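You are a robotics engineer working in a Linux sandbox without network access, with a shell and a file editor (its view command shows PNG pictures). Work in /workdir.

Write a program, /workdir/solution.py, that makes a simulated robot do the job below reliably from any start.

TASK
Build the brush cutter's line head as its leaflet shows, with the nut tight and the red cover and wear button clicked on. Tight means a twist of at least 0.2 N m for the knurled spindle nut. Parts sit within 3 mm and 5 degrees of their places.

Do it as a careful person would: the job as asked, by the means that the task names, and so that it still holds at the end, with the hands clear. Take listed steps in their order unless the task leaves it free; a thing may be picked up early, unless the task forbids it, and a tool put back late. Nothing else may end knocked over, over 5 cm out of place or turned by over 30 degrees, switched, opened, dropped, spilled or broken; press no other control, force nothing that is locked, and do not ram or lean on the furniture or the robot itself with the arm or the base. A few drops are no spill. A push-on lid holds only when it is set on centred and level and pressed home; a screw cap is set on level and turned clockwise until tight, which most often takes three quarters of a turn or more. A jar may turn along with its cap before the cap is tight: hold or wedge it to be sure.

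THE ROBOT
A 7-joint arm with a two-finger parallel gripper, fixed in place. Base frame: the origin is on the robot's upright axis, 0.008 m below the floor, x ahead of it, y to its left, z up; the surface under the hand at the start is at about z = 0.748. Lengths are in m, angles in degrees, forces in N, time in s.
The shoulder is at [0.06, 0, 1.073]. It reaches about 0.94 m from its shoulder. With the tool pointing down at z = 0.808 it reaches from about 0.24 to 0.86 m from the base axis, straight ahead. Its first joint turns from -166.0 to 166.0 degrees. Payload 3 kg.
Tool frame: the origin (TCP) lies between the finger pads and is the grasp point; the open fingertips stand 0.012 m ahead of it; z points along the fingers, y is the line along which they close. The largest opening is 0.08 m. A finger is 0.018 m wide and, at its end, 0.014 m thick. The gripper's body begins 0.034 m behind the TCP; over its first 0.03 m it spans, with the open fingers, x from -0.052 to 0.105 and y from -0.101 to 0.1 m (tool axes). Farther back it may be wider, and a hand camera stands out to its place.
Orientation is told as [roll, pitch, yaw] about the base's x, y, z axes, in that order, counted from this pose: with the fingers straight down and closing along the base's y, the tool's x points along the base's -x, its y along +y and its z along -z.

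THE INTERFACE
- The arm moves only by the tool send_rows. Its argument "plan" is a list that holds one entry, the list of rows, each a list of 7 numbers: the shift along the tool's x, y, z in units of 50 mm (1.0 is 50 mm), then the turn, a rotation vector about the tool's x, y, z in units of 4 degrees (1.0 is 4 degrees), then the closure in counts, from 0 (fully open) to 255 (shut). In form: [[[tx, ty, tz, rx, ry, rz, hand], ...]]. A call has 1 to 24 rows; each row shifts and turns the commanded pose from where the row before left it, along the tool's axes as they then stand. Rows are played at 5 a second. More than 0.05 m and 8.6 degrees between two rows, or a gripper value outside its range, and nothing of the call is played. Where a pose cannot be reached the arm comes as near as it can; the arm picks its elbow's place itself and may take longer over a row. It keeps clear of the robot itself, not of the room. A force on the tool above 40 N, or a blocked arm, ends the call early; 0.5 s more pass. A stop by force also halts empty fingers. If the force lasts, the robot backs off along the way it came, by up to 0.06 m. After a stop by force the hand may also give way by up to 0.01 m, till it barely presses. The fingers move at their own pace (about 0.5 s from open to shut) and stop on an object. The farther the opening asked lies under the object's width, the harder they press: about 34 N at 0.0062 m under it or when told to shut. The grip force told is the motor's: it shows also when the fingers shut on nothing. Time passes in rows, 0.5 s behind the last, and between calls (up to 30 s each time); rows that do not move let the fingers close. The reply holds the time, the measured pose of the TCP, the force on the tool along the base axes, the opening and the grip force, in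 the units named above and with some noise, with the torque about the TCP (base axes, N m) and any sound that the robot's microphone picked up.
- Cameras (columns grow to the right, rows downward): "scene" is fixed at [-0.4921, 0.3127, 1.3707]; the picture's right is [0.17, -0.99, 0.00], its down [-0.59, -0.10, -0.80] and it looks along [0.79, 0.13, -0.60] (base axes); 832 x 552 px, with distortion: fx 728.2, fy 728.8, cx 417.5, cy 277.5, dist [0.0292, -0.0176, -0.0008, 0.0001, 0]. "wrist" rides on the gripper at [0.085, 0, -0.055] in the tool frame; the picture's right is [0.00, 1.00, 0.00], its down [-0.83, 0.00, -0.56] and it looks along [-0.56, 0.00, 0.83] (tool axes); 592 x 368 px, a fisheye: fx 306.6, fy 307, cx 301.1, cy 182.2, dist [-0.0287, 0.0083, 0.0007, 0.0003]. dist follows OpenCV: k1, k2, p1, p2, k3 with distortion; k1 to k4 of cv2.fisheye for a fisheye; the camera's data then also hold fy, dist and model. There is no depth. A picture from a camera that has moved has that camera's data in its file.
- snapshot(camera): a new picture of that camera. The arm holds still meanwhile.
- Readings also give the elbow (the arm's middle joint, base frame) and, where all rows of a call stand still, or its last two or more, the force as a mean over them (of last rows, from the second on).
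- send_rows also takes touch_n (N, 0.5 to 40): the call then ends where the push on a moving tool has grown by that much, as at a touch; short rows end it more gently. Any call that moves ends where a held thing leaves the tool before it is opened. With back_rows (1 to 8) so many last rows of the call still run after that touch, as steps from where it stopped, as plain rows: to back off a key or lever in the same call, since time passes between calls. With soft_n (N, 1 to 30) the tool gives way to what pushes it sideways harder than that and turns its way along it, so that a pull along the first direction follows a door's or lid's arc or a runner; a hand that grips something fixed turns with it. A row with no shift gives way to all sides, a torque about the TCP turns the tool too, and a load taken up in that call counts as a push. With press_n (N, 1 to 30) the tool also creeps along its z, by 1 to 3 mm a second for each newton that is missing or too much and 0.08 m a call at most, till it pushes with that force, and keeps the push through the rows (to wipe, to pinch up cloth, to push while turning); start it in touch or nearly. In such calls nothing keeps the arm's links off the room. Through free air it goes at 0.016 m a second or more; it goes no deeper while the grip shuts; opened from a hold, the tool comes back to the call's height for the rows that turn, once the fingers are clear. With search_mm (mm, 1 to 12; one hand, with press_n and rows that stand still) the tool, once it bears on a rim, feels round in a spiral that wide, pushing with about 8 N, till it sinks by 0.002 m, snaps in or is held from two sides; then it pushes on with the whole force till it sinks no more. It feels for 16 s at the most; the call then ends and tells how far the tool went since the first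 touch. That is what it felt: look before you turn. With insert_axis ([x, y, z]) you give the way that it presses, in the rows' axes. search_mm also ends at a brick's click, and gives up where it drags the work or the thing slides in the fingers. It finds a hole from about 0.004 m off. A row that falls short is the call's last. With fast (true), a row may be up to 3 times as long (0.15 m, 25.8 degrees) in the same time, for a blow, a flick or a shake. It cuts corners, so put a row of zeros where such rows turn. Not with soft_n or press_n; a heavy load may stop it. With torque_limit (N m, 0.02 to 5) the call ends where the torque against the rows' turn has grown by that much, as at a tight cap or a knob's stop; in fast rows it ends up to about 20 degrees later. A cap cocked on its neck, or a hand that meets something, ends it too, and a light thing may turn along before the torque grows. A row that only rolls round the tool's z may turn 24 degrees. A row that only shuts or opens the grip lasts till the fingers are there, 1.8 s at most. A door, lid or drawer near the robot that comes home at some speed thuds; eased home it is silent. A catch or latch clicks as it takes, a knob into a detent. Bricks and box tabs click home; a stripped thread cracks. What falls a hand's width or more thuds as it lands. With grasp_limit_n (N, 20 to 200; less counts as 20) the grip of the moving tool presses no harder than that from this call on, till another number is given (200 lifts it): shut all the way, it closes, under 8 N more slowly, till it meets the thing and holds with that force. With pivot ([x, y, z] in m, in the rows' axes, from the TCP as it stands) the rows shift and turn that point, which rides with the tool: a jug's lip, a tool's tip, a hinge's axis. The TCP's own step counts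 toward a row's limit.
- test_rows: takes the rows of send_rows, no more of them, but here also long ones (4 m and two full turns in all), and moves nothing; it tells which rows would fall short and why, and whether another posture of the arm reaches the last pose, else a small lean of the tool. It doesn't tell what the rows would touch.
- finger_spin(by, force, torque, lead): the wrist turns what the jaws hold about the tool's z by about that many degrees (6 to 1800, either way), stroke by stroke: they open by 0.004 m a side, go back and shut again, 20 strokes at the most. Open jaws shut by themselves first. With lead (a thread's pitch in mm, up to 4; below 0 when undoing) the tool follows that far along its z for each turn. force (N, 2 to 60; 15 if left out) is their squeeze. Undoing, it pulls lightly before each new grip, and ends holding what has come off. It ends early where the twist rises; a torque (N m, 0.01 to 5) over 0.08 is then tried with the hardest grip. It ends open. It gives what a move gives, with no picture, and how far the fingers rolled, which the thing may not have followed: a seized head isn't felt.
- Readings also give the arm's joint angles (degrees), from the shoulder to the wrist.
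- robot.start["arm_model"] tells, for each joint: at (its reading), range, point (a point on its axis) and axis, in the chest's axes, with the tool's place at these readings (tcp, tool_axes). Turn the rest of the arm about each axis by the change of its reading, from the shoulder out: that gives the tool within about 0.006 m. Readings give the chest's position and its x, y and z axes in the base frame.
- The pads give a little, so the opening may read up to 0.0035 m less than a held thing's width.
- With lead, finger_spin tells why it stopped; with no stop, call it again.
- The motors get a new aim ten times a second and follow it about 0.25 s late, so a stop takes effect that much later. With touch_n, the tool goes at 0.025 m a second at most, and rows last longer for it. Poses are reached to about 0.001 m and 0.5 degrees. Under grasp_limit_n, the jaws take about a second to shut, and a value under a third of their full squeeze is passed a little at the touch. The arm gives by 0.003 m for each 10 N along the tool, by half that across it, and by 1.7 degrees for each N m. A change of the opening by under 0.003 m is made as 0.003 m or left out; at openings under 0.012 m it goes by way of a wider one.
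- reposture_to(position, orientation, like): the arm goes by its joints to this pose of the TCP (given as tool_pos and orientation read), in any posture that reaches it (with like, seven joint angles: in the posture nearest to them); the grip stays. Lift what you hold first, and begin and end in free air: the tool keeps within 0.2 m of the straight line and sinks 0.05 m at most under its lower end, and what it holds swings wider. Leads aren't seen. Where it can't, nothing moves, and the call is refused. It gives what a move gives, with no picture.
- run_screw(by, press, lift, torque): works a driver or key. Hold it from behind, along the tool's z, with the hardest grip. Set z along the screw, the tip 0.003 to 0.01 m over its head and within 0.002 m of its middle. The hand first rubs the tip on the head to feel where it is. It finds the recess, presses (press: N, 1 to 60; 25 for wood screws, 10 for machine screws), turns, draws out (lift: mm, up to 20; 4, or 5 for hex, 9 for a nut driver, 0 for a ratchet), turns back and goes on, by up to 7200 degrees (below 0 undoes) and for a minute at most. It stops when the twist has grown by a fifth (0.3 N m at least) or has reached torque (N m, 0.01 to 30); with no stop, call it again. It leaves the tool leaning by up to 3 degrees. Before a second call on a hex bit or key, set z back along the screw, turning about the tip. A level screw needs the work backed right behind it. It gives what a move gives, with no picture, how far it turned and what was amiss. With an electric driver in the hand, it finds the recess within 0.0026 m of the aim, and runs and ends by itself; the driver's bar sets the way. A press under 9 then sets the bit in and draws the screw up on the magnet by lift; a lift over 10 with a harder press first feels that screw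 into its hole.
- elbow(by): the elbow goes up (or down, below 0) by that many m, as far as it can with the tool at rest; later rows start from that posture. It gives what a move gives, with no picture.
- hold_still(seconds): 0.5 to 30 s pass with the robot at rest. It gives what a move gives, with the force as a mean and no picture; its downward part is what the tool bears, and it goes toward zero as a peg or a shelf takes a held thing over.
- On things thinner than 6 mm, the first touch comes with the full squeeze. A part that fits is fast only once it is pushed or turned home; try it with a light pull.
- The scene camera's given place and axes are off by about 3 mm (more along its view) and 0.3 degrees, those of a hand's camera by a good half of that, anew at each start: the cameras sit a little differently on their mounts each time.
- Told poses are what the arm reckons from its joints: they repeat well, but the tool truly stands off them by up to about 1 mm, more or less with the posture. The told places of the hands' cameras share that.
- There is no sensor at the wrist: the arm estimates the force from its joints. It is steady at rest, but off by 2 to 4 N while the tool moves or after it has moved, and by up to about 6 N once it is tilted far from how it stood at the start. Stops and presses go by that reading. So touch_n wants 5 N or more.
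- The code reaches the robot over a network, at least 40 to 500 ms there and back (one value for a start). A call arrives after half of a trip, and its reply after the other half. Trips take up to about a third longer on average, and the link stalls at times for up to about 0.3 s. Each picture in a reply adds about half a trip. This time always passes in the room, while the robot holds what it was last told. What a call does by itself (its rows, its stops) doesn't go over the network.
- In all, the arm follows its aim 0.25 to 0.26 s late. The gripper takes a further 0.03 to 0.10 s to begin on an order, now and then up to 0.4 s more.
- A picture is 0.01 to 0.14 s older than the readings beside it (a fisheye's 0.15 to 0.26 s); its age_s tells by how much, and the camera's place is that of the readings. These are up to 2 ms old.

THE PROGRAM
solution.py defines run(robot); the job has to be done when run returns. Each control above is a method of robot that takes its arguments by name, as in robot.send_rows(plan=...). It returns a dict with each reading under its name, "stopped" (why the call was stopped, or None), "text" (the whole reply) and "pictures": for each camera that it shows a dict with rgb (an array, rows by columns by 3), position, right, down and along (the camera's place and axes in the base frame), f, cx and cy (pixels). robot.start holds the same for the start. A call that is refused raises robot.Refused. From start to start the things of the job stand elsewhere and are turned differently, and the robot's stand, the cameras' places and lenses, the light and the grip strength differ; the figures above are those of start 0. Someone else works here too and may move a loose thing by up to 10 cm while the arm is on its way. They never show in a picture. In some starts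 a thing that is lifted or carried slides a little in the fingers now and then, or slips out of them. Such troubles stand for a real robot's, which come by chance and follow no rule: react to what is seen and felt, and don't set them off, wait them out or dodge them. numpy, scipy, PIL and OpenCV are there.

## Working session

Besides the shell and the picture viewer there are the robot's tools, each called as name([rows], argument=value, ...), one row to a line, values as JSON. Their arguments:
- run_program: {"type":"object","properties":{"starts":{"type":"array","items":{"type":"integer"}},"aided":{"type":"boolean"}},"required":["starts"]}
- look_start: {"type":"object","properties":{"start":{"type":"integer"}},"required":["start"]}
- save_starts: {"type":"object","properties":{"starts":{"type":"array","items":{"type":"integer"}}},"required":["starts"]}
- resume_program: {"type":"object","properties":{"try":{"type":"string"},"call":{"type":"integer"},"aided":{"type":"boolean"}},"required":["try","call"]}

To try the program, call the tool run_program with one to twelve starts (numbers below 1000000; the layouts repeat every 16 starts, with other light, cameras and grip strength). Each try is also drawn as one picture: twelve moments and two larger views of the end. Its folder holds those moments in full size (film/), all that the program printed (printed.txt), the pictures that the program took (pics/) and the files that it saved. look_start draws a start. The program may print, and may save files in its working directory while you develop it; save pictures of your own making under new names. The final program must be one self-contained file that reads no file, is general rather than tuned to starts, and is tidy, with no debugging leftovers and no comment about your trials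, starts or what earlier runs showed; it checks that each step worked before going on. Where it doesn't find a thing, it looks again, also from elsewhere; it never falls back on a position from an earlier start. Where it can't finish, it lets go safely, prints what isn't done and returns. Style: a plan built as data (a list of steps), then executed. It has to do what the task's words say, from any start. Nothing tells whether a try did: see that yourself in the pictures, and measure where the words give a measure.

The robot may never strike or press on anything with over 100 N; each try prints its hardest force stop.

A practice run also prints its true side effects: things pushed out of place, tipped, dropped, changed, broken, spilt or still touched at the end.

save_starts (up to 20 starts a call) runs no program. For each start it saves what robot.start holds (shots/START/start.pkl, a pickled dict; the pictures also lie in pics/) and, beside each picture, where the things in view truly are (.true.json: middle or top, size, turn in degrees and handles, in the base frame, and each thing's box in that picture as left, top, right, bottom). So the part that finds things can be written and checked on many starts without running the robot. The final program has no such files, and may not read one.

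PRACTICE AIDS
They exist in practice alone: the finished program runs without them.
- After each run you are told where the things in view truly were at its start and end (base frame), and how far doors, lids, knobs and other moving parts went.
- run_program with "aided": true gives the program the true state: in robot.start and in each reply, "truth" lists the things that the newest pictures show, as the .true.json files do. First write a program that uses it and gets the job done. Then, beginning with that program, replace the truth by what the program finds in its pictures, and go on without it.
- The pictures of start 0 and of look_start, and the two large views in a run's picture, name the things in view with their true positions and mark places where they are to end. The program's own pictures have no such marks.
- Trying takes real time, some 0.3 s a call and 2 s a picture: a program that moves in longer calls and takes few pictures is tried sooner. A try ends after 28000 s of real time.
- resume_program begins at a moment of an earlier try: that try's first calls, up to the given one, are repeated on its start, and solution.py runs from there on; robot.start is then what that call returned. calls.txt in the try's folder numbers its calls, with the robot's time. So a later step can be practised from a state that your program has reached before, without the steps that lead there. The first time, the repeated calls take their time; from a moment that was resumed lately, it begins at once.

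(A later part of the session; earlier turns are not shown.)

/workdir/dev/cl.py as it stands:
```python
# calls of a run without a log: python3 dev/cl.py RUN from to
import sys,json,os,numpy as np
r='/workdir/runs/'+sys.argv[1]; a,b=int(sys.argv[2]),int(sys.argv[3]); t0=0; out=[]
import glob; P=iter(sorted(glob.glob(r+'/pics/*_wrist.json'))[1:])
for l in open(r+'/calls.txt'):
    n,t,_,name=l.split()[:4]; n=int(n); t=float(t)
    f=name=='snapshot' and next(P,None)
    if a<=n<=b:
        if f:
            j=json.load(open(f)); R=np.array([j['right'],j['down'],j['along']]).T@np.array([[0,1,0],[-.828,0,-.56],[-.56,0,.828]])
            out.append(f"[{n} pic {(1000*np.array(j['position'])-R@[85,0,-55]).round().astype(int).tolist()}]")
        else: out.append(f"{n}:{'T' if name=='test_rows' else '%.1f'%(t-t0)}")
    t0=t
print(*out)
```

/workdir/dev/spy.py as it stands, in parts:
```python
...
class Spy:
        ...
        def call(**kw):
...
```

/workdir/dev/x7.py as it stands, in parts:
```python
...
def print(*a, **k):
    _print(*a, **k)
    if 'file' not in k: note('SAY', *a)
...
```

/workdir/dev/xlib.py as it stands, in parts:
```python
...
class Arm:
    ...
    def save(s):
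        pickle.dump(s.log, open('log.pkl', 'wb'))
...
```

```bash
cd /workdir && cat src/50_room.py src/60_job.py
```

```text
# ---------------------------------------------------------------- the bench

WORK_AREA = ((-400, -280), (450, 320))
WALL_BEHIND = 380.0


def box_distance(points, low, high):
    beyond = np.maximum(np.array(low) - points, points - np.array(high))
    return np.linalg.norm(np.maximum(beyond, 0), axis=-1) + np.minimum(beyond.max(axis=-1), 0)


def ring_distance(points, middle, inner, outer, top):
    radial = np.linalg.norm(points[:, :2] - middle[:2], axis=1)
    return box_distance(np.c_[radial, points[:, 2]], (inner, 0), (outer, top))


def part_distance(points, shape, pose):
    """Distances to the upright cylinder round a part; the standing housing counts as hollow."""
    outline, middle = pose.apply(shape.rims), shape.middle(pose)
    radius, top = np.linalg.norm((outline - middle)[:, :2], axis=1).max(), outline[:, 2].max()
    if shape is HOUSING and pose.tilt < 5:
        return np.minimum(ring_distance(points, middle, radius - 3, radius, top), ring_distance(points, middle, -radius, radius, pose.p[2]))
    return ring_distance(points, middle, -radius, radius, top)


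class Bench:
    """What is known of the things on the bench, and how much room they leave."""

    def __init__(self):
        self.head = None
        self.leaflet = None
        self.loose, self.fitted, self.last_seen = {}, {}, {}
        self.forget_layout()

    def forget_layout(self):
        """Forgets what lies on the bench top, but not what sits on the gear head."""
        self.loose = {part: pose for part, pose in self.loose.items() if part.shape.lowest(pose) > self.level + 20}
        self.clutter = KDTree(np.zeros((0, 2)))

    @property
    def level(self):
        return self.head.p[2]

    def in_work_area(self, point):
        return box_distance(self.head.local(point)[:2], *WORK_AREA) < 0

    def inner_places(self):
        """A grid of places in front of the leaflet, well within the area on which the parts are laid out."""
        return self.head.apply(lattice(range(-240, 241, 20), range(-160, 81, 20), 0))

    def parts(self, without=None):
        return [(part.shape, pose) for part, pose in (self.loose | self.fitted).items() if part is not without]

    def screens(self, without=None):
        """What may hide a part from the camera."""
        return [(GEAR_HEAD, self.head), (LEAFLET, self.leaflet), *self.parts(without)]

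    def known_distances(self, points, without=None):
        """How far each point is from the nearest of leaflet, wall behind it, gear head and parts."""
        on_head = self.head.local(points)
        stand = self.leaflet @ LEAFLET_SLOPE.inverse()
        distances = [np.maximum(box_distance(stand.local(points), (-210, 0, -50), (210, 195, 262)), self.leaflet.local(points)[:, 2]) - 5,
                     WALL_BEHIND - on_head[:, 1],
                     box_distance(on_head, (-56, -41, 0), (56, 99, 6)),
                     box_distance(np.abs(on_head - (0, 28.6, 0)), (40, 54, 0), (50, 64, 11)),
                     box_distance(on_head, (-25, 0, 0), (25, 102, 47)),
                     ring_distance(points, self.head.p, -25, 25, self.level + 50),
                     ring_distance(points, self.head.p, -8, 8, self.level + GEAR_HEAD.height)]
        distances += [part_distance(points, shape, pose) for shape, pose in self.parts(without)]
        return np.min(distances, axis=0)

    def distances(self, points, without=None):
        """How far each point is from the nearest thing of any kind."""
        beside = np.minimum(self.clutter.query(points[:, :2])[0], 999)
        return np.minimum(self.known_distances(points, without), box_distance(np.c_[beside, points[:, 2] - self.level], (-3, 0), (3, 40)))

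    def room(self, points, without=None):
        return float(self.distances(points, without).min())

    def note_clutter(self, places):
        """Keeps those of the places that no known thing accounts for, to stay clear of them."""
        self.clutter = KDTree(np.vstack([self.clutter.data, places[self.distances(places + 3 * UP) > 25, :2]]))

    def note_part(self, part, pose):
        """Keeps a part that was found, in place of the clutter that it may have been taken for."""
        places = self.clutter.data
        self.clutter = KDTree(places[np.linalg.norm(places - part.shape.middle(pose)[:2], axis=1) > part.shape.radius + 25])
        self.loose[part] = pose


# ---------------------------------------------------------------- getting about and looking

NOMINAL_LEVEL = 745.0
FARTHEST_REACH = 920.0
MOST_SWIVEL = 55.0
ROUND_THE_MAST = ([75, -35, 70, 115, 20, 80, 75], [100, -85, 30, 90, 10, 70, 55], [85, -70, -25, 120, -5, 60, 25], lookout(90))
SURVEY_POINTS = ((-230, 130), (-230, -110), (0, -130), (220, -130), (220, 60), (0, 80))


class Scout:
    """The arm and its cameras at the bench."""

    def __init__(self, robot):
        self.robot, self.arm, self.bench = robot, Arm(robot), Bench()
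        self.mount = np.zeros(6)
        self.load = NO_POINTS

    def snapshot(self, screens=()):
        picture = self.robot.snapshot(camera="wrist")["pictures"]["wrist"]
        return View(picture, self.mount, [(fingers(self.arm.gap), self.arm.pose), *screens])

    def room_along(self, poses, body, without=None):
        return self.bench.room(self.arm.outline(poses, body), without)

    def travel(self, target):
        """Goes up, across and down to the target, by the shortest of a few ways that keep clear of everything."""
        arm, bench, start = self.arm, self.bench, self.arm.aim
        body = np.vstack([hand_points(max(arm.gap, arm.opening)), self.load])
        wanted = min(15, self.room_along([start, target], body) - 1)
        backs = [np.zeros(3)] + [-distance * bench.head.R[:, 1] for distance in (80, 160)]
        ways = []
        for rise in (0, 30, 60, 100, 160, 240):
            height = max(start.p[2], target.p[2]) + rise
            over = [pose.shifted(UP * (height - pose.p[2])) for pose in (start, target)]
            for back in backs:
                detour = [pose.shifted(back) for pose in over if bench.head.local(pose.p)[1] > 20 and back.any()]
                stations = [start] + [self.within_reach(pose) for pose in (over[0], *detour, over[1])] + [target]
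                legs = [(a, b) for a, b in zip(stations, stations[1:]) if length(a.p - b.p) + length(a.R - b.R) > 1e-3]
                room = self.room_along([start] + [p for a, b in legs for p in arm.between(a, b, 12)], body)
                ways.append((max(wanted - room, 0), sum(length(a.p - b.p) for a, b in legs), [b for _, b in legs]))
            if min(way[0] for way in ways) == 0:
                break
        lack, _, stations = min(ways, key=lambda way: way[:2])
        if lack > 10:
            raise Trouble("there is no clear way for the hand")
        return arm.move(*stations, target, step=30 if len(self.load) else 45)

    def face_ahead(self):
        """Straightens the arm. If there is no direct way, the forearm is hooked behind the mast on the robot's stand."""
        arm = self.arm
        try:
            arm.take_posture(lookout(np.clip(arm.outward(arm.pose.p), -90, 90)))
        except self.robot.Refused:
            for joints in ROUND_THE_MAST:
                arm.take_posture(joints)

    def unwind(self):
        """Straightens the arm if its elbow has wandered so far aside that a joint might run into its end."""
        arm, straight = self.arm, lookout(self.arm.outward(self.bench.head.p))
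        if abs(arm.joints[0] - arm.outward(arm.pose.p)) > MOST_SWIVEL:
            self.travel(arm.pose_at(straight))
            with suppress(self.robot.Refused):
                arm.take_posture(straight)

    def within_reach(self, pose):
        """The pose, drawn in toward the shoulder as far as it has to be."""
        inward = turn(UP * self.arm.outward(pose.p)) @ (-2, 0, 0)
        for _ in range(150):
            if self.arm.spare_reach(pose) > 4:
                break
            pose = pose.shifted(inward)
        return pose

    def look_at(self, point, distance, yaw=0.0, screens=(), wanted=NO_POINTS):
        """A wrist picture of the point from about that distance, facing as nearly by yaw off outward as there is room for.

        If possible, the screens hide none of the wanted points.
        """
        self.unwind()
        arm = self.arm
        body, options = hand_points(max(arm.gap, arm.opening)), []
        for farther in (0, 40, 100):
            for lean in (0, 12, 24):
                for aside in range(-180, 180, 15):
                    axes = tool_axes(arm.outward(point) + yaw + aside, lean)
                    ideal = Pose(point - axes @ (CAMERA_AT + (distance + farther) * CAMERA_ALONG), axes)
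                    pose = self.within_reach(ideal)
                    hidden = (~unscreened(wanted, pose.apply(CAMERA_AT), screens)).sum() if len(wanted) else 0
                    options.append((abs(aside) + 3 * lean + 2 * farther + 2 * length(pose.p - ideal.p) + 25 * hidden, pose))
        for _, pose in sorted(options, key=lambda option: option[0]):
            if arm.reaches(pose) and self.room_along([pose], body) > 15:
                self.travel(pose)
                return self.snapshot(screens)
        raise Trouble("there is no room to take a look")

    def sight_gear_head(self):
        """Finds the gear head and the leaflet roughly, from afar."""
        for view in self.distant_views():
            score, head = find_gear_head(view, NOMINAL_LEVEL)
            if score > 0.35:
                self.bench.head, self.bench.leaflet = head, find_leaflet([view], head)[1]
                return
        raise Trouble("the gear head is not in sight")

    def distant_views(self):
        """The scene camera's pictures, then the wrist camera's from along an arc round the robot."""
        yield View(self.robot.start["pictures"]["scene"])
        yield self.snapshot()
        first = self.arm.outward(self.arm.pose.p)
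        for yaw in np.clip(first + np.array([0, -35, -70, -35, 0, 35, 70]), -100, 100):
            self.arm.take_posture(lookout(yaw))
            yield self.snapshot()
            yield View(self.robot.snapshot(camera="scene")["pictures"]["scene"])

    def measure_gear_head(self):
        """Looks at the spindle from four sides and touches its top; this also calibrates the wrist camera."""
        arm, bench = self.arm, self.bench
        view = self.look_at(bench.head.apply((0, 20, 30)), 260)
        guesses = [bench.head.nudged(np.r_[UP * dz, UP * yaw]) for dz in range(-24, 25, 4) for yaw in (-3, 0, 3)]
        head = refine(GEAR_HEAD, sweep(GEAR_HEAD, guesses, [view], grid(45, 2), 1.3)[1], [view], LEVEL)
        if match(GEAR_HEAD, head, [view]) < 0.35:
            raise Trouble("the gear head is not where it seemed to be")
        bench.leaflet, bench.head = bench.leaflet.shifted(head.p - bench.head.p), head
        views = [view] + [self.look_at(head.apply(UP * 60), 145, yaw) for yaw in (180, 90, -90, 0)]
        head, mount = calibrate(views, head, self.mount, 10, (14, 12, 10, 8, 6, 4, 3, 2, 2))
        outward = arm.outward(head.p)
        arm.opening = 0
        arm.move(Pose(head.apply(UP * (SPINDLE_TOP + FINGERTIP + 14)), tool_axes(outward)))
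        if not arm.feel(-24 * UP, step=1):
            raise Trouble("the spindle's top was not felt")
        rise = arm.pose.p[2] - FINGERTIP - SPINDLE_TOP - head.p[2]
        head = head.shifted(rise * UP)
        mount[:3] += rise * UP @ view.told.R
        arm.move(arm.aim.shifted(10 * UP))
        arm.open_to(WIDEST)
        for yaw in (-90, 0, 180, 90):
            arm.move(Pose(head.apply(UP * SPINDLE_TOP), tool_axes(outward + yaw)))
            views.append(self.snapshot())
        head, mount = calibrate(views, head, mount, FIXED, (6, 4, 3, 2, 2, 2))
        if min(match(GEAR_HEAD, head, [view]) for view in views) < 0.3:
            raise Trouble("the views of the gear head do not agree")
        bench.head, self.mount = head, mount

    def chart_bench(self):
        """Looks over the whole work area."""
        bench = self.bench
        views = [self.look_at(bench.head.apply((x, y, 0)), 290, screens=bench.screens()) for x, y in SURVEY_POINTS]
        return Chart(views, bench.head, *WORK_AREA)

    def chart_around(self, point):
        """Looks over the bench round a point, from three sides."""
        place = np.array([*point[:2], self.bench.level])
        views = [self.look_at(place, 270, yaw, self.bench.screens()) for yaw in (-70, 70, 0)]
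        return Chart(views, Pose(place), (-170, -170), (170, 170))

    def survey(self):
        """Finds the parts on the bench, with a second round if one is missing, and whatever else stands there."""
        bench = self.bench
        bench.forget_layout()
        for _ in range(2):
            chart = self.chart_bench()
            bench.leaflet = find_leaflet([View(view.picture, self.mount, view.screens[:2]) for view in chart.views], bench.head)[1]
            found = [self.identify(part, chart, [STANDING]) for part in PLAINEST_FIRST if part not in bench.fitted | bench.loose]
            if all(found):
                break
        bench.note_clutter(chart.crowded())

    def identify(self, part, chart, lies):
        """Picks the part out on the chart, with a closer look where there is doubt. Returns whether it is there."""
        bench, best = self.bench, (0.0, None)
        fits = [(score, pose) for score, pose in find_part(part, lies, chart, bench.known_distances)
                if bench.in_work_area(pose.p) and length((pose.p - self.arm.shoulder)[:2]) < FARTHEST_REACH]
        for score, pose in fits[:6]:
            if score < 0.55 or pose.tipped or part.shape is EYELET or part in bench.last_seen:
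                score, pose = self.examine(part, part.shape.middle(pose))
            if lies_apart(part.shape, pose, bench.known_distances):
                best = max(best, (part.margin(score, pose), pose), key=lambda fit: fit[0])
            if best[0] > 0.03:
                break
        if best[1]:
            bench.note_part(part, best[1])
        return part in bench.loose

    def examine(self, part, point):
        """How the part, standing or tipped, would best fit what lies at the point, seen closely from two sides."""
        shape, place = part.shape, np.array([*point[:2], self.bench.level])
        views = [self.look_at(point, 130 + shape.radius, yaw, self.bench.screens(), place + 3 * UP + grid(10, 5)) for yaw in (-40, 40)]
        poses = [fit_resting(shape, lie, place, views, 10) for lie in (STANDING, *part.lies)]
        return max(((strict_match(shape, pose, views), pose) for pose in poses), key=lambda fit: fit[0])

    def locate(self, part):
        """The part's pose. If that is not known, it is sought round its last known place, then all over the bench."""
        bench, lies = self.bench, [STANDING, *part.lies]
        if part not in bench.loose and part in bench.last_seen:
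            self.identify(part, self.chart_around(bench.last_seen[part]), lies)
        if part not in bench.loose and not self.identify(part, self.chart_bench(), lies):
            raise Trouble("it is nowhere to be seen")
        return bench.loose[part]
```

```bash
cd /workdir && cat src/15_dims.py src/30_find.py; ls runs | tail -30; cat runs/072_start921881/printed.txt; sed -n 70,90p runs/072_start921881/calls.txt; ls runs/072_start921881/pics | head -50
```

```text
GEAR_HEAD = Shape(
    [Prism(0, 6, hx=55.8, hy=69.6, y=29, edges="top foot"),
     Prism(6, 41, hx=25.1, hy=11, y=82, edges="top"),
     Prism(6, 46, hx=19, hy=36, y=36, edges=""),
     Prism(6, 44, r=24.6, edges="side"),
     Prism(44, 50, r=19.9, edges="top"),
     Prism(50, 53, r=10.1, edges="top"),
     Prism(53, 69, r=6.8, hy=5),
     Prism(69, 80.4, r=3.8, edges="top side")]
    + [Prism(6, 10.8, r=4.6, x=x, y=y, edges="top") for x in (-45, 45) for y in (-30.3, 87.5)],
    keyed=True)
LEAFLET = Shape([Prism(-2, 0, hx=210, hy=149, y=149, edges="top")], spacing=8, keyed=True)
LEAFLET_SLOPE = Pose(R=turn((60, 0, 0)))
CUP = Shape([Prism(0, 11.6, r=28.9), hole(2.2, 11.6, r=26.2, edges="top"), hole(0, 2.2, r=12, edges="top")])
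PLATE = Shape([Prism(0, 11.4, r=21.9), hole(0, 11.4, r=7.4, hy=5.4, edges="top")], spacing=1.0, keyed=True)
HOUSING = Shape(
    [Prism(0, 36, r=48.8, hx=45.8), hole(3.8, 36, r=45.6, hx=42.7), hole(0, 3.8, r=7.5, hy=5.6)]
    + [hole(16.5, 36, hx=1.6, hy=6.2, x=x, edges="top foot side") for x in (-44.25, 44.25)],
    keyed=True)
NUT = Shape([Prism(0, 15.6, r=12.5), Prism(15.6, 20.8, r=7.3)], spacing=1.2)
EYELET = Shape(
    [Prism(0, 18.4, hx=2.6, hy=5.5, edges="top foot")] + [Prism(0, 18.4, hx=1.2, hy=8.4, x=x) for x in (-3.7, 3.7)],
    spacing=1.0, keyed=True, marks=[bore_mark(x, 9.5, 2.7) for x in (-4.9, 4.9)])
COILS = Shape([Prism(0, 20.2, r=10.5), hole(0, 20.2, r=8.5)], spacing=1.2,
              marks=[Prism(0, 20.2, r=10.5).outline(z, 1.2) for z in range(2, 19, 2)])
SPRING = Shape([Prism(0, 1, r=9.5, edges=""), Prism(1, 20.2, r=10.5), hole(0, 20.2, r=8.5, edges="top")], spacing=1.2,
               when_tipped=COILS)
SPOOL = Shape([Prism(0, 2.2, r=32.1), Prism(2.2, 25.5, r=29.5), Prism(25.5, 27.8, r=32.1), Prism(27.8, 37.5, r=18),
               hole(0, 37.5, r=13.8, edges="top")])
KNOB = Shape([Prism(0, 2.7, r=25), Prism(2.7, 26.3, r=21.4), Prism(26.3, 28, r=21.4, taper=1.7, edges="top"),
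              hole(21.5, 28, r=9.3)])
COVER = Shape([Prism(0, 5.3, r=42, edges=""), Prism(5.3, 7.7, r=50), Prism(7.7, 19.6, r=26.1),
               hole(0, 19.6, r=22.2, edges="top")])
BUTTON_CAP = [Prism(6, 11.5, r=17), Prism(11.5, 15, r=17, taper=3.5, edges="top")]
BUTTON = Shape([Prism(0, 6, r=8.5, edges=""), *BUTTON_CAP], spacing=1.2,
               when_tipped=Shape([Prism(0, 6, r=8.5), *BUTTON_CAP], spacing=1.2))
SPINDLE_TOP = 81.0

# Colours against the bench top, as the lowest and highest lightness, warmth and greenness.
STEEL = ((-0.9, -0.6, -0.2), (0.9, 0.12, 0.08))
WHITE = ((-0.2, -0.6, -0.2), (0.9, 0.1, 0.08))
BLACK = ((-2.5, -0.6, -0.2), (-0.3, -0.05, 0.05))
BRASS = ((-1.0, 0.25, 0.03), (0.6, 1.3, 0.4))
YELLOW = ((-0.8, 0.5, 0.12), (0.4, 2.5, 1.0))
RED = ((-1.0, 0.3, -1.5), (0.2, 2.0, -0.3))

STANDING, ON_SIDE, ON_END, UPSIDE_DOWN = (0, 0, 0), (0, 90, 0), (90, 0, 0), (0, 180, 0)


@dataclass(frozen=True, eq=False)
class Part:
    """A loose part. The fingers take it where it is `width` wide, with their tips `tips` above its foot.

    `lies` lists, as rotation vectors, how it may lie after a fall. `least_match` tells how well it has to
    match the pictures to count as seen: standing, and tipped over.
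    """
    name: str
    shape: Shape
    colour: tuple
    width: float
    tips: float
    lies: tuple
    least_match: tuple = (0.45, 0.4)

    def margin(self, score, pose):
        return score - self.least_match[pose.tipped]


GRASS_CUP = Part("grass cup", CUP, STEEL, 57, 2, (UPSIDE_DOWN, ON_SIDE))
DRIVE_PLATE = Part("drive plate", PLATE, BRASS, 43.5, 5, (ON_SIDE,), (0.55, 0.45))
SPOOL_HOUSING = Part("spool housing", HOUSING, BLACK, 4, 13, (ON_END,))
SPINDLE_NUT = Part("spindle nut", NUT, BLACK, 25, 6, (UPSIDE_DOWN, ON_SIDE, (0, 135, 0)))
FIRST_EYELET = Part("first eyelet", EYELET, STEEL, 10, 4, (ON_SIDE, ON_END), (0.38, 0.33))
SECOND_EYELET = Part("second eyelet", EYELET, STEEL, 10, 4, (ON_SIDE, ON_END), (0.38, 0.33))
BUMP_SPRING = Part("bump spring", SPRING, STEEL, 21.5, 5, (ON_SIDE,), (0.38, 0.25))
LINE_SPOOL = Part("line spool", SPOOL, WHITE, 35.5, 29.5, (UPSIDE_DOWN, ON_SIDE))
BUMP_KNOB = Part("bump knob", KNOB, YELLOW, 42.5, 13, (UPSIDE_DOWN, (0, 99, 0)))
SPOOL_COVER = Part("spool cover", COVER, RED, 53, 9.3, (UPSIDE_DOWN,))
WEAR_BUTTON = Part("wear button", BUTTON, STEEL, 33, 4, (UPSIDE_DOWN, ON_SIDE))
PLAINEST_FIRST = (SPOOL_COVER, SPOOL_HOUSING, LINE_SPOOL, BUMP_KNOB, DRIVE_PLATE, GRASS_CUP, SPINDLE_NUT,
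                  WEAR_BUTTON, BUMP_SPRING, FIRST_EYELET, SECOND_EYELET)


# ---------------------------------------------------------------- finding

FIXED = 1e-3
ON_BENCH = (10, 10, FIXED, FIXED, FIXED, 10)
LEVEL = (10, 10, 10, FIXED, FIXED, 10)


def find_gear_head(view, level):
    """The best fit of the gear head to any green patch of the picture, if the bench is at about that level."""
    r, g, b = cv2.split(cv2.GaussianBlur(view.rgb, (0, 0), 1.5).astype(np.float32))
    green = cv2.morphologyEx(((g > 1.2 * r + 5) & (g > 1.1 * b)).astype(np.uint8), cv2.MORPH_CLOSE, np.ones((5, 5)))
    patches = cv2.findContours(green, cv2.RETR_EXTERNAL, cv2.CHAIN_APPROX_SIMPLE)[0]
    best = (0.0, None)
    for patch in sorted(patches, key=cv2.contourArea, reverse=True)[:4]:
        middle = view.onto_level(cv2.minAreaRect(patch)[0], level + 8) - 8 * UP
        if cv2.contourArea(patch) < 200 or length(middle[:2]) > 1000:
            continue
        guesses = [Pose.upright(middle, yaw) @ Pose((0, -29, 0)) for yaw in range(0, 360, 5)]
        pose = refine(GEAR_HEAD, sweep(GEAR_HEAD, guesses, [view], grid(36, 2.5), 1.3)[1], [view], ON_BENCH)
        best = max(best, (match(GEAR_HEAD, pose, [view]), pose), key=lambda fit: fit[0])
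    return best


def find_leaflet(views, head):
    """Fit of the leaflet's card, which leans back behind the gear head; the origin is the middle of its foot."""
    guesses = [head @ Pose.upright((x, 170, 0), yaw) @ LEAFLET_SLOPE for x in (-60, 30, 120) for yaw in range(-30, 31, 2)]
    pose = sweep(LEAFLET, guesses, views, grid(80, 4), 1.8)[1]
    guesses = [pose.nudged(np.r_[0, 0, 0, UP * yaw]) for yaw in np.arange(-3, 3.1, 0.5)]
    pose = refine(LEAFLET, sweep(LEAFLET, guesses, views, grid(16, 1.5), 1.3)[1], views, LEVEL)
    return match(LEAFLET, pose, views, 1.3), pose


def calibrate(views, head, mount, height_spread, reaches):
    """Fits the gear head's pose and the error of the wrist camera's mount together."""
    spread = (10, 10, height_spread, FIXED, FIXED, 5, 1, 1, 1.5, 0.1, 0.1, 0.1)
    for view in views:
        view.remount(mount)
    for reach in reaches:
        rates, offsets, weights = (np.concatenate(c) for c in zip(*(edge_equations(GEAR_HEAD, head, v, reach) for v in views)))
        step = robust_solve(rates, offsets, weights, reach, spread, np.r_[np.zeros(6), mount])
        head, mount = head.nudged(step[:6]), mount + step[6:]
        for view in views:
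            view.remount(mount)
    return head, mount


def nearest_views(views, point, count=2):
    """The closest views that have the point in plain sight."""
    around = point + grid(10, 10)
    return sorted((v for v in views if v.sees(around).all()), key=lambda v: length(v.pose.p - point))[:count]


class Chart:
    """A map of the bench top, made from some views, that tells where there is any detail."""
    CELL = 3.0

    def __init__(self, views, frame, low, high):
        self.views = views
        x, y = np.meshgrid(*(np.arange(a, b, self.CELL) for a, b in zip(low, high)))
        self.places = frame.apply(np.stack([x, y, 0 * x], axis=-1))
        points = self.places + 12 * UP
        total, weights = np.zeros(x.shape), np.full(x.shape, 1e-3)
        for view in views:
            weight = view.sees(points.reshape(-1, 3)).reshape(x.shape) * (300 / np.linalg.norm(points - view.pose.p, axis=2)) ** 4
            total, weights = total + weight * sample(view.busyness(), view.project(points)), weights + weight
        self.detail = (total / weights).astype(np.float32)

    def spots(self, radius, room):
        """Places where a blob of about that radius stands out, each with its strength from 0 to 1; the strongest first.

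        `room` gives the distance of points from the things that are known already.
        """
        size = 0.7 * (radius + 4) / self.CELL
        unknown = room(self.places.reshape(-1, 3) + 3 * UP).reshape(self.detail.shape) > 3
        xx, yy, xy = (ndimage.gaussian_filter(self.detail * unknown, size, order, mode="nearest") for order in ((0, 2), (2, 0), (1, 1)))
        strength = -6 * size ** 2 * ((xx + yy) / 2 + np.hypot((xx - yy) / 2, xy))
        peaks = (strength == ndimage.maximum_filter(strength, int(size) + 2)) & (strength > 0.1)
        return sorted(zip(self.places[peaks], np.minimum(strength[peaks], 1)), key=lambda spot: -spot[1])

    def crowded(self):
        """The places that are taken up by something."""
        return self.places[cv2.GaussianBlur(self.detail, (0, 0), 3) > 0.5]


def fit_resting(shape, lie, place, views, reach):
    """Fits a shape that lies as the rotation vector says, in any direction, within reach of a place."""
    pixel = length(views[0].pose.p - place) / views[0].picture["f"]
    yaws = range(0, 180, 15) if shape is EYELET or lie[1] % 180 == lie[0] == 0 else range(0, 360, 15)
    plainly_round = shape is not EYELET and len(yaws) == 12
    for guesses, shifts, blur in (((0,) if plainly_round else yaws, grid(reach, max(1.3 * pixel, reach / 22)), 1.0),
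                                  ((0,) if plainly_round and not shape.keyed else yaws, grid(3 * pixel, 0.6 * pixel), 0.6)):
        pose = sweep(shape, [shape.resting(place, turn(UP * yaw) @ turn(lie)) for yaw in guesses], views, shifts, blur)[1]
        place = np.array([*shape.middle(pose)[:2], place[2]])
    return refine(shape, pose, views, ON_BENCH, reaches=(3, 2, 2, 2))


def has_colour(part, pose, views):
    colours = (view.colour_of(pose.apply(0.6 * part.shape.height * UP), part.shape.radius) for view in views)
    return any(np.all((colour > part.colour[0]) & (colour < part.colour[1])) for colour in colours)


def lies_apart(shape, pose, room):
    """Whether the shape, in that pose, keeps out of the things that are known already."""
    return room(shape.middle(pose)[None])[0] > 0.5 * shape.radius - 2


def find_part(part, lies, chart, room):
    """Fits of the part at the chart's spots, as (score, pose), the likeliest first."""
    fits, shape = [], part.shape
    for place, strength in chart.spots(shape.radius, room)[:16]:
        views = nearest_views(chart.views, place + 10 * UP)
        if views:
            poses = [fit_resting(shape, lie, place, views, 0.9 * shape.radius + 2) for lie in lies]
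            score, pose = max(((match(shape, pose, views), pose) for pose in poses), key=lambda fit: fit[0])
            if lies_apart(shape, pose, room) and (pose.tipped or has_colour(part, pose, views)):
                fits.append((score * (strength if shape.radius < 12 else 1), pose))
    return sorted((fit for fit in fits if fit[0] > 0.25 * part.least_match[fit[1].tipped]), key=lambda fit: -fit[0])


def fit_near(shape, pose, views, shifts, spread, turns):
    """Fits a shape that lies as the pose says, but for one of the shifts and, if that would show, of the turns."""
    turns = turns if shape.keyed or 10 < pose.tilt < 170 else (0,)
    guesses = [pose.nudged(np.r_[0, 0, 0, UP * yaw]) for yaw in turns]
    guesses = [guess.shifted(shape.middle(pose) - shape.middle(guess)) for guess in guesses]
    pose = refine(shape, sweep(shape, guesses, views, shifts, 1.0)[1], views, spread)
    return match(shape, pose, views), pose


def strict_match(shape, pose, views):
    """The match after a small refit to each view, which has to hold for edges of all directions."""
    refits = [(fit_near(shape, pose, [view], grid(2, 0.4), ON_BENCH, range(-6, 7, 3)), view) for view in views]
    return np.mean([(score, 3 * weakest_match(shape, refit, view)) for (score, refit), view in refits], axis=0).min()


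def stacked(shifts, heights):
    return np.vstack([shifts + height * UP for height in heights])


069_start177764
069_start211751
069_start222831
069_start229137
069_start332086
069_start5068
069_start78629
069_start814368
069_start8782
069_start916941
069_start917987
070_start230459
071_start230459
072_start193693
072_start209647
072_start217932
072_start25811
072_start316498
072_start405025
072_start568616
072_start659323
072_start713962
072_start727390
072_start921881
072_start940352
073_start209647
073_start217932
073_start405025
073_start921881
074_start921881
Trying to fit the drive plate: the arm met something on its way.
The line head is built.
70 166.0 s send_rows
71 168.9 s send_rows
72 169.1 s snapshot
73 173.2 s send_rows
74 173.4 s snapshot
75 174.4 s test_rows
76 177.1 s send_rows
77 177.4 s snapshot
78 178.9 s send_rows
79 180.1 s send_rows
80 181.1 s send_rows
81 182.7 s send_rows
82 183.4 s test_rows
83 185.9 s send_rows
84 186.2 s snapshot
85 187.7 s send_rows
86 189.5 s send_rows
87 191.2 s send_rows
88 191.4 s snapshot
89 193.5 s send_rows
90 195.7 s send_rows
000_scene.json
000_scene.png
000_wrist.json
000_wrist.png
004_wrist.json
004_wrist.png
008_wrist.json
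008_wrist.png
011_wrist.json
011_wrist.png
015_wrist.json
015_wrist.png
018_wrist.json
018_wrist.png
026_wrist.json
026_wrist.png
028_wrist.json
028_wrist.png
032_wrist.json
032_wrist.png
034_wrist.json
034_wrist.png
037_wrist.json
037_wrist.png
040_wrist.json
040_wrist.png
043_wrist.json
043_wrist.png
045_wrist.json
045_wrist.png
048_wrist.json
048_wrist.png
050_wrist.json
050_wrist.png
053_wrist.json
053_wrist.png
055_wrist.json
055_wrist.png
058_wrist.json
058_wrist.png
060_wrist.json
060_wrist.png
063_wrist.json
063_wrist.png
065_wrist.json
065_wrist.png
068_wrist.json
068_wrist.png
070_wrist.json
070_wrist.png
```

resume_program(try="072_start921881", call=78, aided=true)

```text
start 921881: the program ran to its end; ended at 179 s after 0 calls; force stops 1, the hardest at 82 N; side effects: line head bowl is still touched; picture: runs/075_start921881/film.png
truly, at the start (base frame, m): grass cup middle [0.393, 0.398, 0.739], turned -129.0 degrees; drive plate middle [0.092, 0.62, 0.739], turned -52.0 degrees; spool housing middle [0.091, 0.477, 0.751], turned -35.0 degrees; line eyelet middle [-0.008, 0.409, 0.742], turned -35.0 degrees; line eyelet middle [0.115, 0.765, 0.742], turned 153.0 degrees; bump spring middle [0.202, 0.464, 0.743], turned -48.0 degrees; wound line spool middle [0.431, 0.525, 0.752], turned 154.0 degrees; bump knob middle [0.267, 0.466, 0.747], turned -81.0 degrees; knurled spindle nut middle [0.192, 0.533, 0.744], turned 87.0 degrees; spool cover middle [0.57, 0.571, 0.743], turned 168.0 degrees; wear button middle [0.492, 0.415, 0.74], turned 62.0 degrees
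truly, at the end (base frame, m): grass cup middle [0.295, 0.578, 0.789], turned -112.0 degrees; drive plate middle [0.092, 0.62, 0.739], turned -52.0 degrees; spool housing middle [0.112, 0.532, 0.751], turned -38.0 degrees; line eyelet middle [-0.008, 0.409, 0.742], turned -35.0 degrees; line eyelet middle [0.115, 0.765, 0.742], turned 153.0 degrees; bump spring middle [0.202, 0.464, 0.743], turned -48.0 degrees; wound line spool middle [0.431, 0.525, 0.752], turned 154.0 degrees; bump knob middle [0.267, 0.466, 0.747], turned -81.0 degrees; knurled spindle nut middle [0.192, 0.533, 0.744], turned 87.0 degrees; spool cover middle [0.57, 0.571, 0.743], turned 168.0 degrees; wear button middle [0.492, 0.415, 0.74], turned 62.0 degrees; line head leaflet middle [0.389, 0.817, 0.865], turned -6.0 degrees
['clock: 178.9', 'tool_pos: [0.0915, 0.6215, 0.7814]', 'orientation: [-0.1, 0.0, 16.3]', 'force: [0.1, -1.7, 1.9]', 'finger_gap: 0.06', 'gripper_force: 0.1', 'stops so far: 1, the hardest at 82 N', 'stopped in row 2: the force on the tool passed its limit at 82 N (the readings are from after the stop); the commanded pose is now the measured one']
```

```bash
cd /workdir && python3 dev/cl.py 072_start921881 70 88; python3 - <<'E'
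from PIL import Image
import glob
fs=['runs/072_start921881/pics/074_wrist.png','runs/072_start921881/pics/077_wrist.png','runs/072_start921881/pics/084_wrist.png']
ims=[Image.open(f) for f in fs]
W=Image.new('RGB',(592*2,368*2))
for i,m in enumerate(ims): W.paste(m,((i%2)*592,(i//2)*368))
W.save('pics/a.png')
print(glob.glob('runs/075_start921881/film/*'))
E
```

```text
70:1.6 71:2.9 [72 pic [293, 579, 858]] 73:4.1 [74 pic [295, 580, 858]] 75:T 76:2.7 [77 pic [91, 622, 805]] 78:1.5 79:1.2 80:1.0 81:1.6 82:T 83:2.5 [84 pic [90, 621, 804]] 85:1.5 86:1.8 87:1.7 [88 pic [90, 622, 749]]Traceback (most recent call last):
  File "<stdin>", line 4, in <module>
    fp = builtins.open(filename, "rb")
FileNotFoundError: [Errno 2] No such file or directory: 'runs/072_start921881/pics/074_wrist.png'
```

View /workdir/pics/a.png

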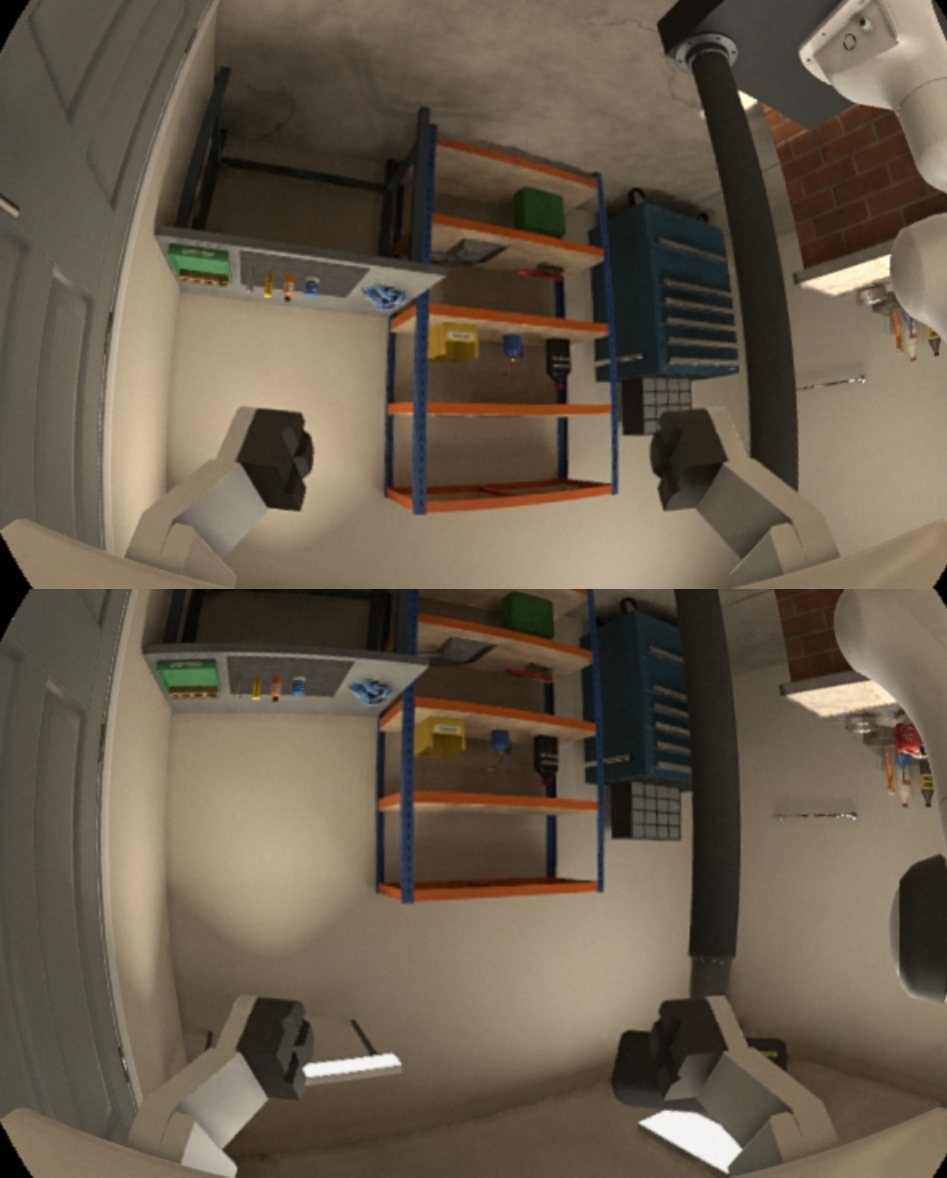

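View /workdir/runs/075_start921881/film.png

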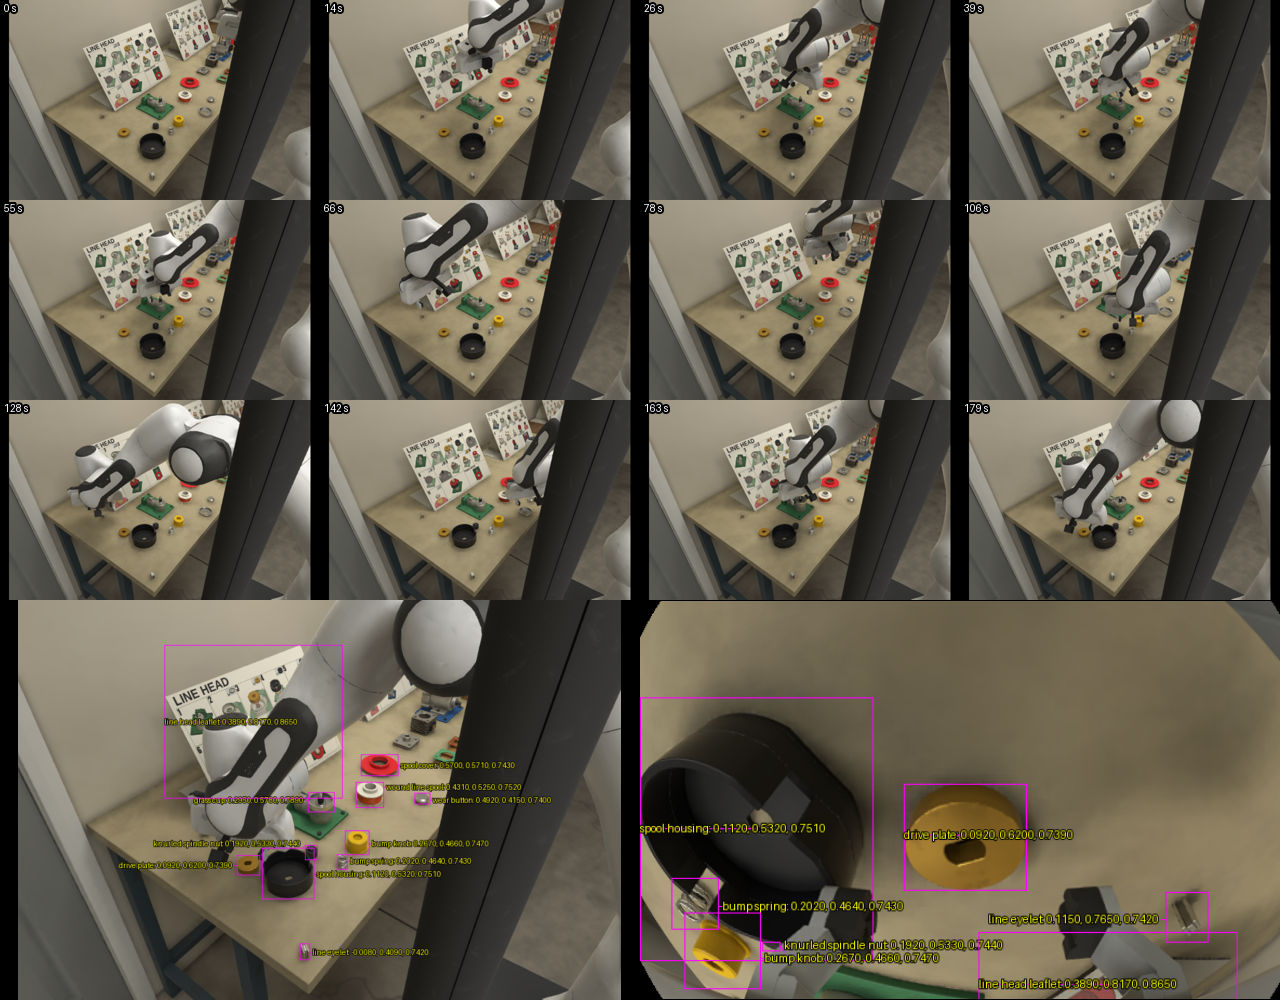

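```bash
cd /workdir && cat dev/cl.py; cat runs/072_start217932/printed.txt; python3 dev/cl.py 072_start217932 76 130
```

```text
# calls of a run without a log: python3 dev/cl.py RUN from to
import sys,json,os,numpy as np
r='/workdir/runs/'+sys.argv[1]; a,b=int(sys.argv[2]),int(sys.argv[3]); t0=0; out=[]
import glob; P=iter(sorted(glob.glob(r+'/pics/*_wrist.json'))[1:])
for l in open(r+'/calls.txt'):
    n,t,_,name=l.split()[:4]; n=int(n); t=float(t)
    f=name=='snapshot' and next(P,None)
    if a<=n<=b:
        if f:
            j=json.load(open(f)); R=np.array([j['right'],j['down'],j['along']]).T@np.array([[0,1,0],[-.828,0,-.56],[-.56,0,.828]])
            out.append(f"[{n} pic {(1000*np.array(j['position'])-R@[85,0,-55]).round().astype(int).tolist()}]")
        else: out.append(f"{n}:{'T' if name=='test_rows' else '%.1f'%(t-t0)}")
    t0=t
print(*out)
Trying to fit the drive plate: it does not sit right.
Trying to fit the drive plate: the arm met something on its way.
Trying to fit the drive plate: it slipped out of the fingers.
Trying to fit the spindle nut: it slipped out of the fingers.
Trying to fit the line spool: it slipped out of the fingers.
Trying to fit the line spool: the fingers did not get round it.
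Trying to fit the spool cover: it does not go down on its seat.
The line head is built.
76:4.1 [77 pic [621, 462, 812]] 78:1.2 79:1.6 80:1.5 [81 pic [621, 463, 757]] 82:1.8 83:3.5 84:2.8 [85 pic [614, 314, 852]] 86:1.1 87:5.0 88:1.0 89:1.4 90:4.1 [91 pic [612, 314, 868]] 92:4.0 [93 pic [615, 314, 868]] 94:1.5 95:0.8 96:1.4 97:3.9 [98 pic [612, 314, 867]] 99:3.8 [100 pic [614, 314, 868]] 101:T 102:2.6 [103 pic [612, 314, 870]] 104:1.3 105:1.4 106:1.5 [107 pic [611, 313, 816]] 108:T 109:1.2 110:1.0 111:1.8 112:T 113:2.7 114:2.2 115:4.0 116:1.0 117:1.2 118:2.5 [119 pic [500, 512, 925]] 120:2.5 [121 pic [327, 345, 926]] 122:2.3 [123 pic [448, 191, 927]] 124:2.4 [125 pic [591, 56, 927]] 126:2.8 [127 pic [731, 174, 925]] 128:2.6 [129 pic [604, 328, 926]] 130:10.5
```

resume_program(try="072_start217932", call=109, aided=true)

```text
start 217932: the program ran to its end; ended at 226 s after 0 calls; force stops 1, the hardest at 63 N; side effects: line head cup is still touched; line head driver is still touched; picture: runs/076_start217932/film.png
truly, at the start (base frame, m): grass cup middle [0.642, 0.193, 0.747], turned -175.0 degrees; drive plate middle [0.622, 0.463, 0.747], turned 57.0 degrees; spool housing middle [0.43, 0.491, 0.759], turned -35.0 degrees; line eyelet middle [0.401, 0.356, 0.751], turned 152.0 degrees; line eyelet middle [0.292, 0.382, 0.751], turned -53.0 degrees; bump spring middle [0.559, 0.085, 0.752], turned -128.0 degrees; wound line spool middle [0.49, 0.36, 0.76], turned -67.0 degrees; bump knob middle [0.469, 0.227, 0.755], turned 125.0 degrees; knurled spindle nut middle [0.591, 0.603, 0.752], turned 23.0 degrees; spool cover middle [0.762, 0.112, 0.751], turned 112.0 degrees; wear button middle [0.685, -0.014, 0.749], turned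 122.0 degrees
truly, at the end (base frame, m): grass cup middle [0.613, 0.313, 0.797], turned 167.0 degrees; drive plate middle [0.613, 0.313, 0.801], turned -42.0 degrees; spool housing middle [0.43, 0.491, 0.759], turned -35.0 degrees; line eyelet middle [0.401, 0.356, 0.751], turned 152.0 degrees; line eyelet middle [0.292, 0.382, 0.751], turned -53.0 degrees; bump spring middle [0.559, 0.085, 0.752], turned -128.0 degrees; wound line spool middle [0.49, 0.36, 0.76], turned -67.0 degrees; bump knob middle [0.469, 0.227, 0.755], turned 125.0 degrees; knurled spindle nut middle [0.591, 0.603, 0.752], turned 23.0 degrees; spool cover middle [0.762, 0.112, 0.751], turned 112.0 degrees; wear button middle [0.685, -0.014, 0.749], turned 122.0 degrees; line head leaflet middle [0.85, 0.47, 0.874], turned -46.0 degrees; cylinder head middle [0.91, 0.009, 0.755], turned -47.0 degrees; base gasket middle [0.804, -0.069, 0.757], turned -47.0 degrees
['clock: 225.9', 'tool_pos: [0.6122, 0.3128, 0.8158]', 'orientation: [-1.6, 0.6, 29.1]', 'force: [0.6, -5.3, 1.6]', 'finger_gap: 0.0432', 'gripper_force: 37.8', 'stops so far: 1, the hardest at 63 N', 'stopped in row 3: the force on the tool passed its limit at 63 N (the readings are from after the stop); the commanded pose is now the measured one']
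```

```bash
cd /workdir && cat > dev/pc.py <<'E'
# montage of the pictures of given calls: python3 dev/pc.py RUN call...
import sys,glob
from PIL import Image
r='/workdir/runs/'+sys.argv[1]; want=list(map(int,sys.argv[2:])); P=iter(sorted(glob.glob(r+'/pics/*_wrist.png'))[1:]); ims=[]
for l in open(r+'/calls.txt'):
    n,t,_,name=l.split()[:4]
    f=name=='snapshot' and next(P,None)
    if f and int(n) in want: ims.append(Image.open(f)); print(n,f)
W=Image.new('RGB',(592*2,368*((len(ims)+1)//2)))
for i,m in enumerate(ims): W.paste(m,((i%2)*592,(i//2)*368))
W.save('/workdir/pics/a.png')
E
python3 dev/pc.py 072_start217932 91 93 98 100 103 107; cat dev/util.py
```

```text
91 /workdir/runs/072_start217932/pics/113_wrist.png
93 /workdir/runs/072_start217932/pics/115_wrist.png
98 /workdir/runs/072_start217932/pics/121_wrist.png
100 /workdir/runs/072_start217932/pics/123_wrist.png
103 /workdir/runs/072_start217932/pics/127_wrist.png
107 /workdir/runs/072_start217932/pics/131_wrist.png
import sys,pickle,json,glob,time; sys.path.insert(0,'/workdir/dev')
from lib import *
np.set_printoptions(precision=2,suppress=True,linewidth=170)
SH={'grass cup':CUP,'drive plate':PLATE,'spool housing':HOUSING,'line eyelet':EYELET,'bump spring':SPRING,'wound line spool':SPOOL,'bump knob':KNOB,'knurled spindle nut':NUT,'spool cover':COVER,'wear button':BUTTON,'head':GEAR_HEAD}
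def overlay(view,shape,pose,size=360,pad=1.25,text='',dots=True):
    pts,uv,n=view.edges(shape,pose)
    al=view.project(pose.apply(shape.points))
    c=(al.max(0)+al.min(0))/2; h=(al.max(0)-al.min(0)).max()/2*pad; s=size/2/h
    M=np.array([[-s,0,size/2+s*c[0]],[0,-s,size/2+s*c[1]]])
    if view.picture['model']!='fisheye': M=np.array([[s,0,size/2-s*c[0]],[0,s,size/2-s*c[1]]])
    im=cv2.warpAffine(view.rgb[...,::-1].copy(),M,(size,size),flags=cv2.INTER_CUBIC)
    im=(255*(im/255)**.7).astype('uint8')
    if dots:
      for q in uv@M[:,:2].T+M[:,2]: cv2.circle(im,(int(q[0]*16),int(q[1]*16)),12,(255,255,0),-1,cv2.LINE_AA,4)
    cv2.putText(im,text,(3,14),0,.45,(0,0,255),1,cv2.LINE_AA)
    return im
def montage(T,n,path='/workdir/pics/a.png'):
    T=list(T)+[np.zeros_like(T[0])]*(-len(T)%n)
    cv2.imwrite(path,np.vstack([np.hstack(T[i:i+n]) for i in range(0,len(T),n)]))
def joint(items,mount,reaches=(8,6,4,3,2,2,2),ms=(2,2,2,.2,.2,.2)):
    # items: [shape,pose,views]
    for reach in reaches:
        A=[];b=[];w=[];n=len(items)
        for i,(s,p,V) in enumerate(items):
            for v in V:
                v.remount(mount); r,o,ww=edge_equations(s,p,v,reach)
                a=np.zeros((len(o),6*n+6)); a[:,6*i:6*i+6]=r[:,:6]; a[:,-6:]=r[:,6:]; A.append(a);b.append(o);w.append(ww)
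        x=robust_solve(np.vstack(A),np.concatenate(b),np.concatenate(w),reach,[10,10,10,1e-3,1e-3,5]*n+list(ms),np.r_[np.zeros(6*n),mount])
        mount=mount+x[-6:]
        for i,it in enumerate(items): it[1]=it[1].nudged(x[6*i:6*i+6])
    for s,p,V in items:
        for v in V: v.remount(mount)
    return mount
def dims(s,obs,reach=2.5):
    # obs: list of (pose, view); per-edge outward and height offsets
    for pi,pr in enumerate(s.prisms):
        for z,word in ((pr.z0,'foot'),(pr.z1,'top'),(None,'side')):
            if word not in pr.edges: continue
            A=[];b=[];w=[]
            for p,v in obs:
                pts,uv,n=v.edges(s,p)
                if not len(pts): continue
                q=pts-[pr.x,pr.y,0]; r=np.hypot(q[:,0],q[:,1])
                zz=(abs(q[:,2]-z)<1e-6) if z is not None else (q[:,2]>pr.z0+.1)&(q[:,2]<pr.z1-.1)
                ins=(abs(q[:,0])<pr.hx+1e-6)&(abs(q[:,1])<pr.hy+1e-6)&(r<pr.r+1e-6)
                onr=abs(r-pr.radius(q[:,2]))<1e-6; onx=abs(abs(q[:,0])-pr.hx)<1e-6; ony=abs(abs(q[:,1])-pr.hy)<1e-6
                k=zz&ins&(onr|onx|ony)
                if not k.any(): continue
                D=[q*[1,1,0]/(r[:,None]+1e-9)*onr[:,None],np.sign(q)*[1,0,0]*onx[:,None],np.sign(q)*[0,1,0]*ony[:,None],np.tile(UP,(len(q),1))]
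                a=np.array([((v.project(p.apply(pts+.01*d))-uv)*n).sum(1)/.01 for d in D]).T
                o,ww=v.nearest_edges(uv,n,reach); A.append(a[k]);b.append(o[k]);w.append(ww[k])
            if not A: continue
            A,b,w=np.vstack(A),np.concatenate(b),np.concatenate(w)
            x=robust_solve(A,b,w,reach,[2]*4,np.zeros(4)); e=b-A@x
            print('   prism %d %-4s z=%s r=%.1f hx=%.1f hy=%.1f: dr,dx,dy,dz'%(pi,word,z,pr.radius(z or pr.z0),pr.hx%999,pr.hy%999),x,'n',len(b),'w %.2f mad %.2f'%(w.mean(),np.median(abs(e[w>.2])) if (w>.2).any() else -1))
def truth(s):
    return [t for t in json.load(open(f'/workdir/shots/{s}/pics/000_scene.true.json'))['things'] if t['name'] in SH]
def survey(path):
    d=pickle.load(open(path+'/survey.pkl','rb'))
    b=Bench(); b.head=Pose(*d['head']); b.leaflet=Pose(*d['leaflet'])
    return b,[View(p,d['mount'],[(fingers(80),Pose(pp,R))]) for p,pp,R in d['views']]
def run_pics(run):
    return [p for p in sorted(glob.glob(f'/workdir/runs/{run}/pics/*.png'),key=lambda p:int(p.split('/')[-1].split('_')[0])) if '/000_' not in p]
def load_view(path,pose=None,screens=()):
    d=json.load(open(path[:-4]+'.json')); d['rgb']=cv2.imread(path)[...,::-1]
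    v=View(d,None,screens)
    if pose: v.pose=pose
    return v
```

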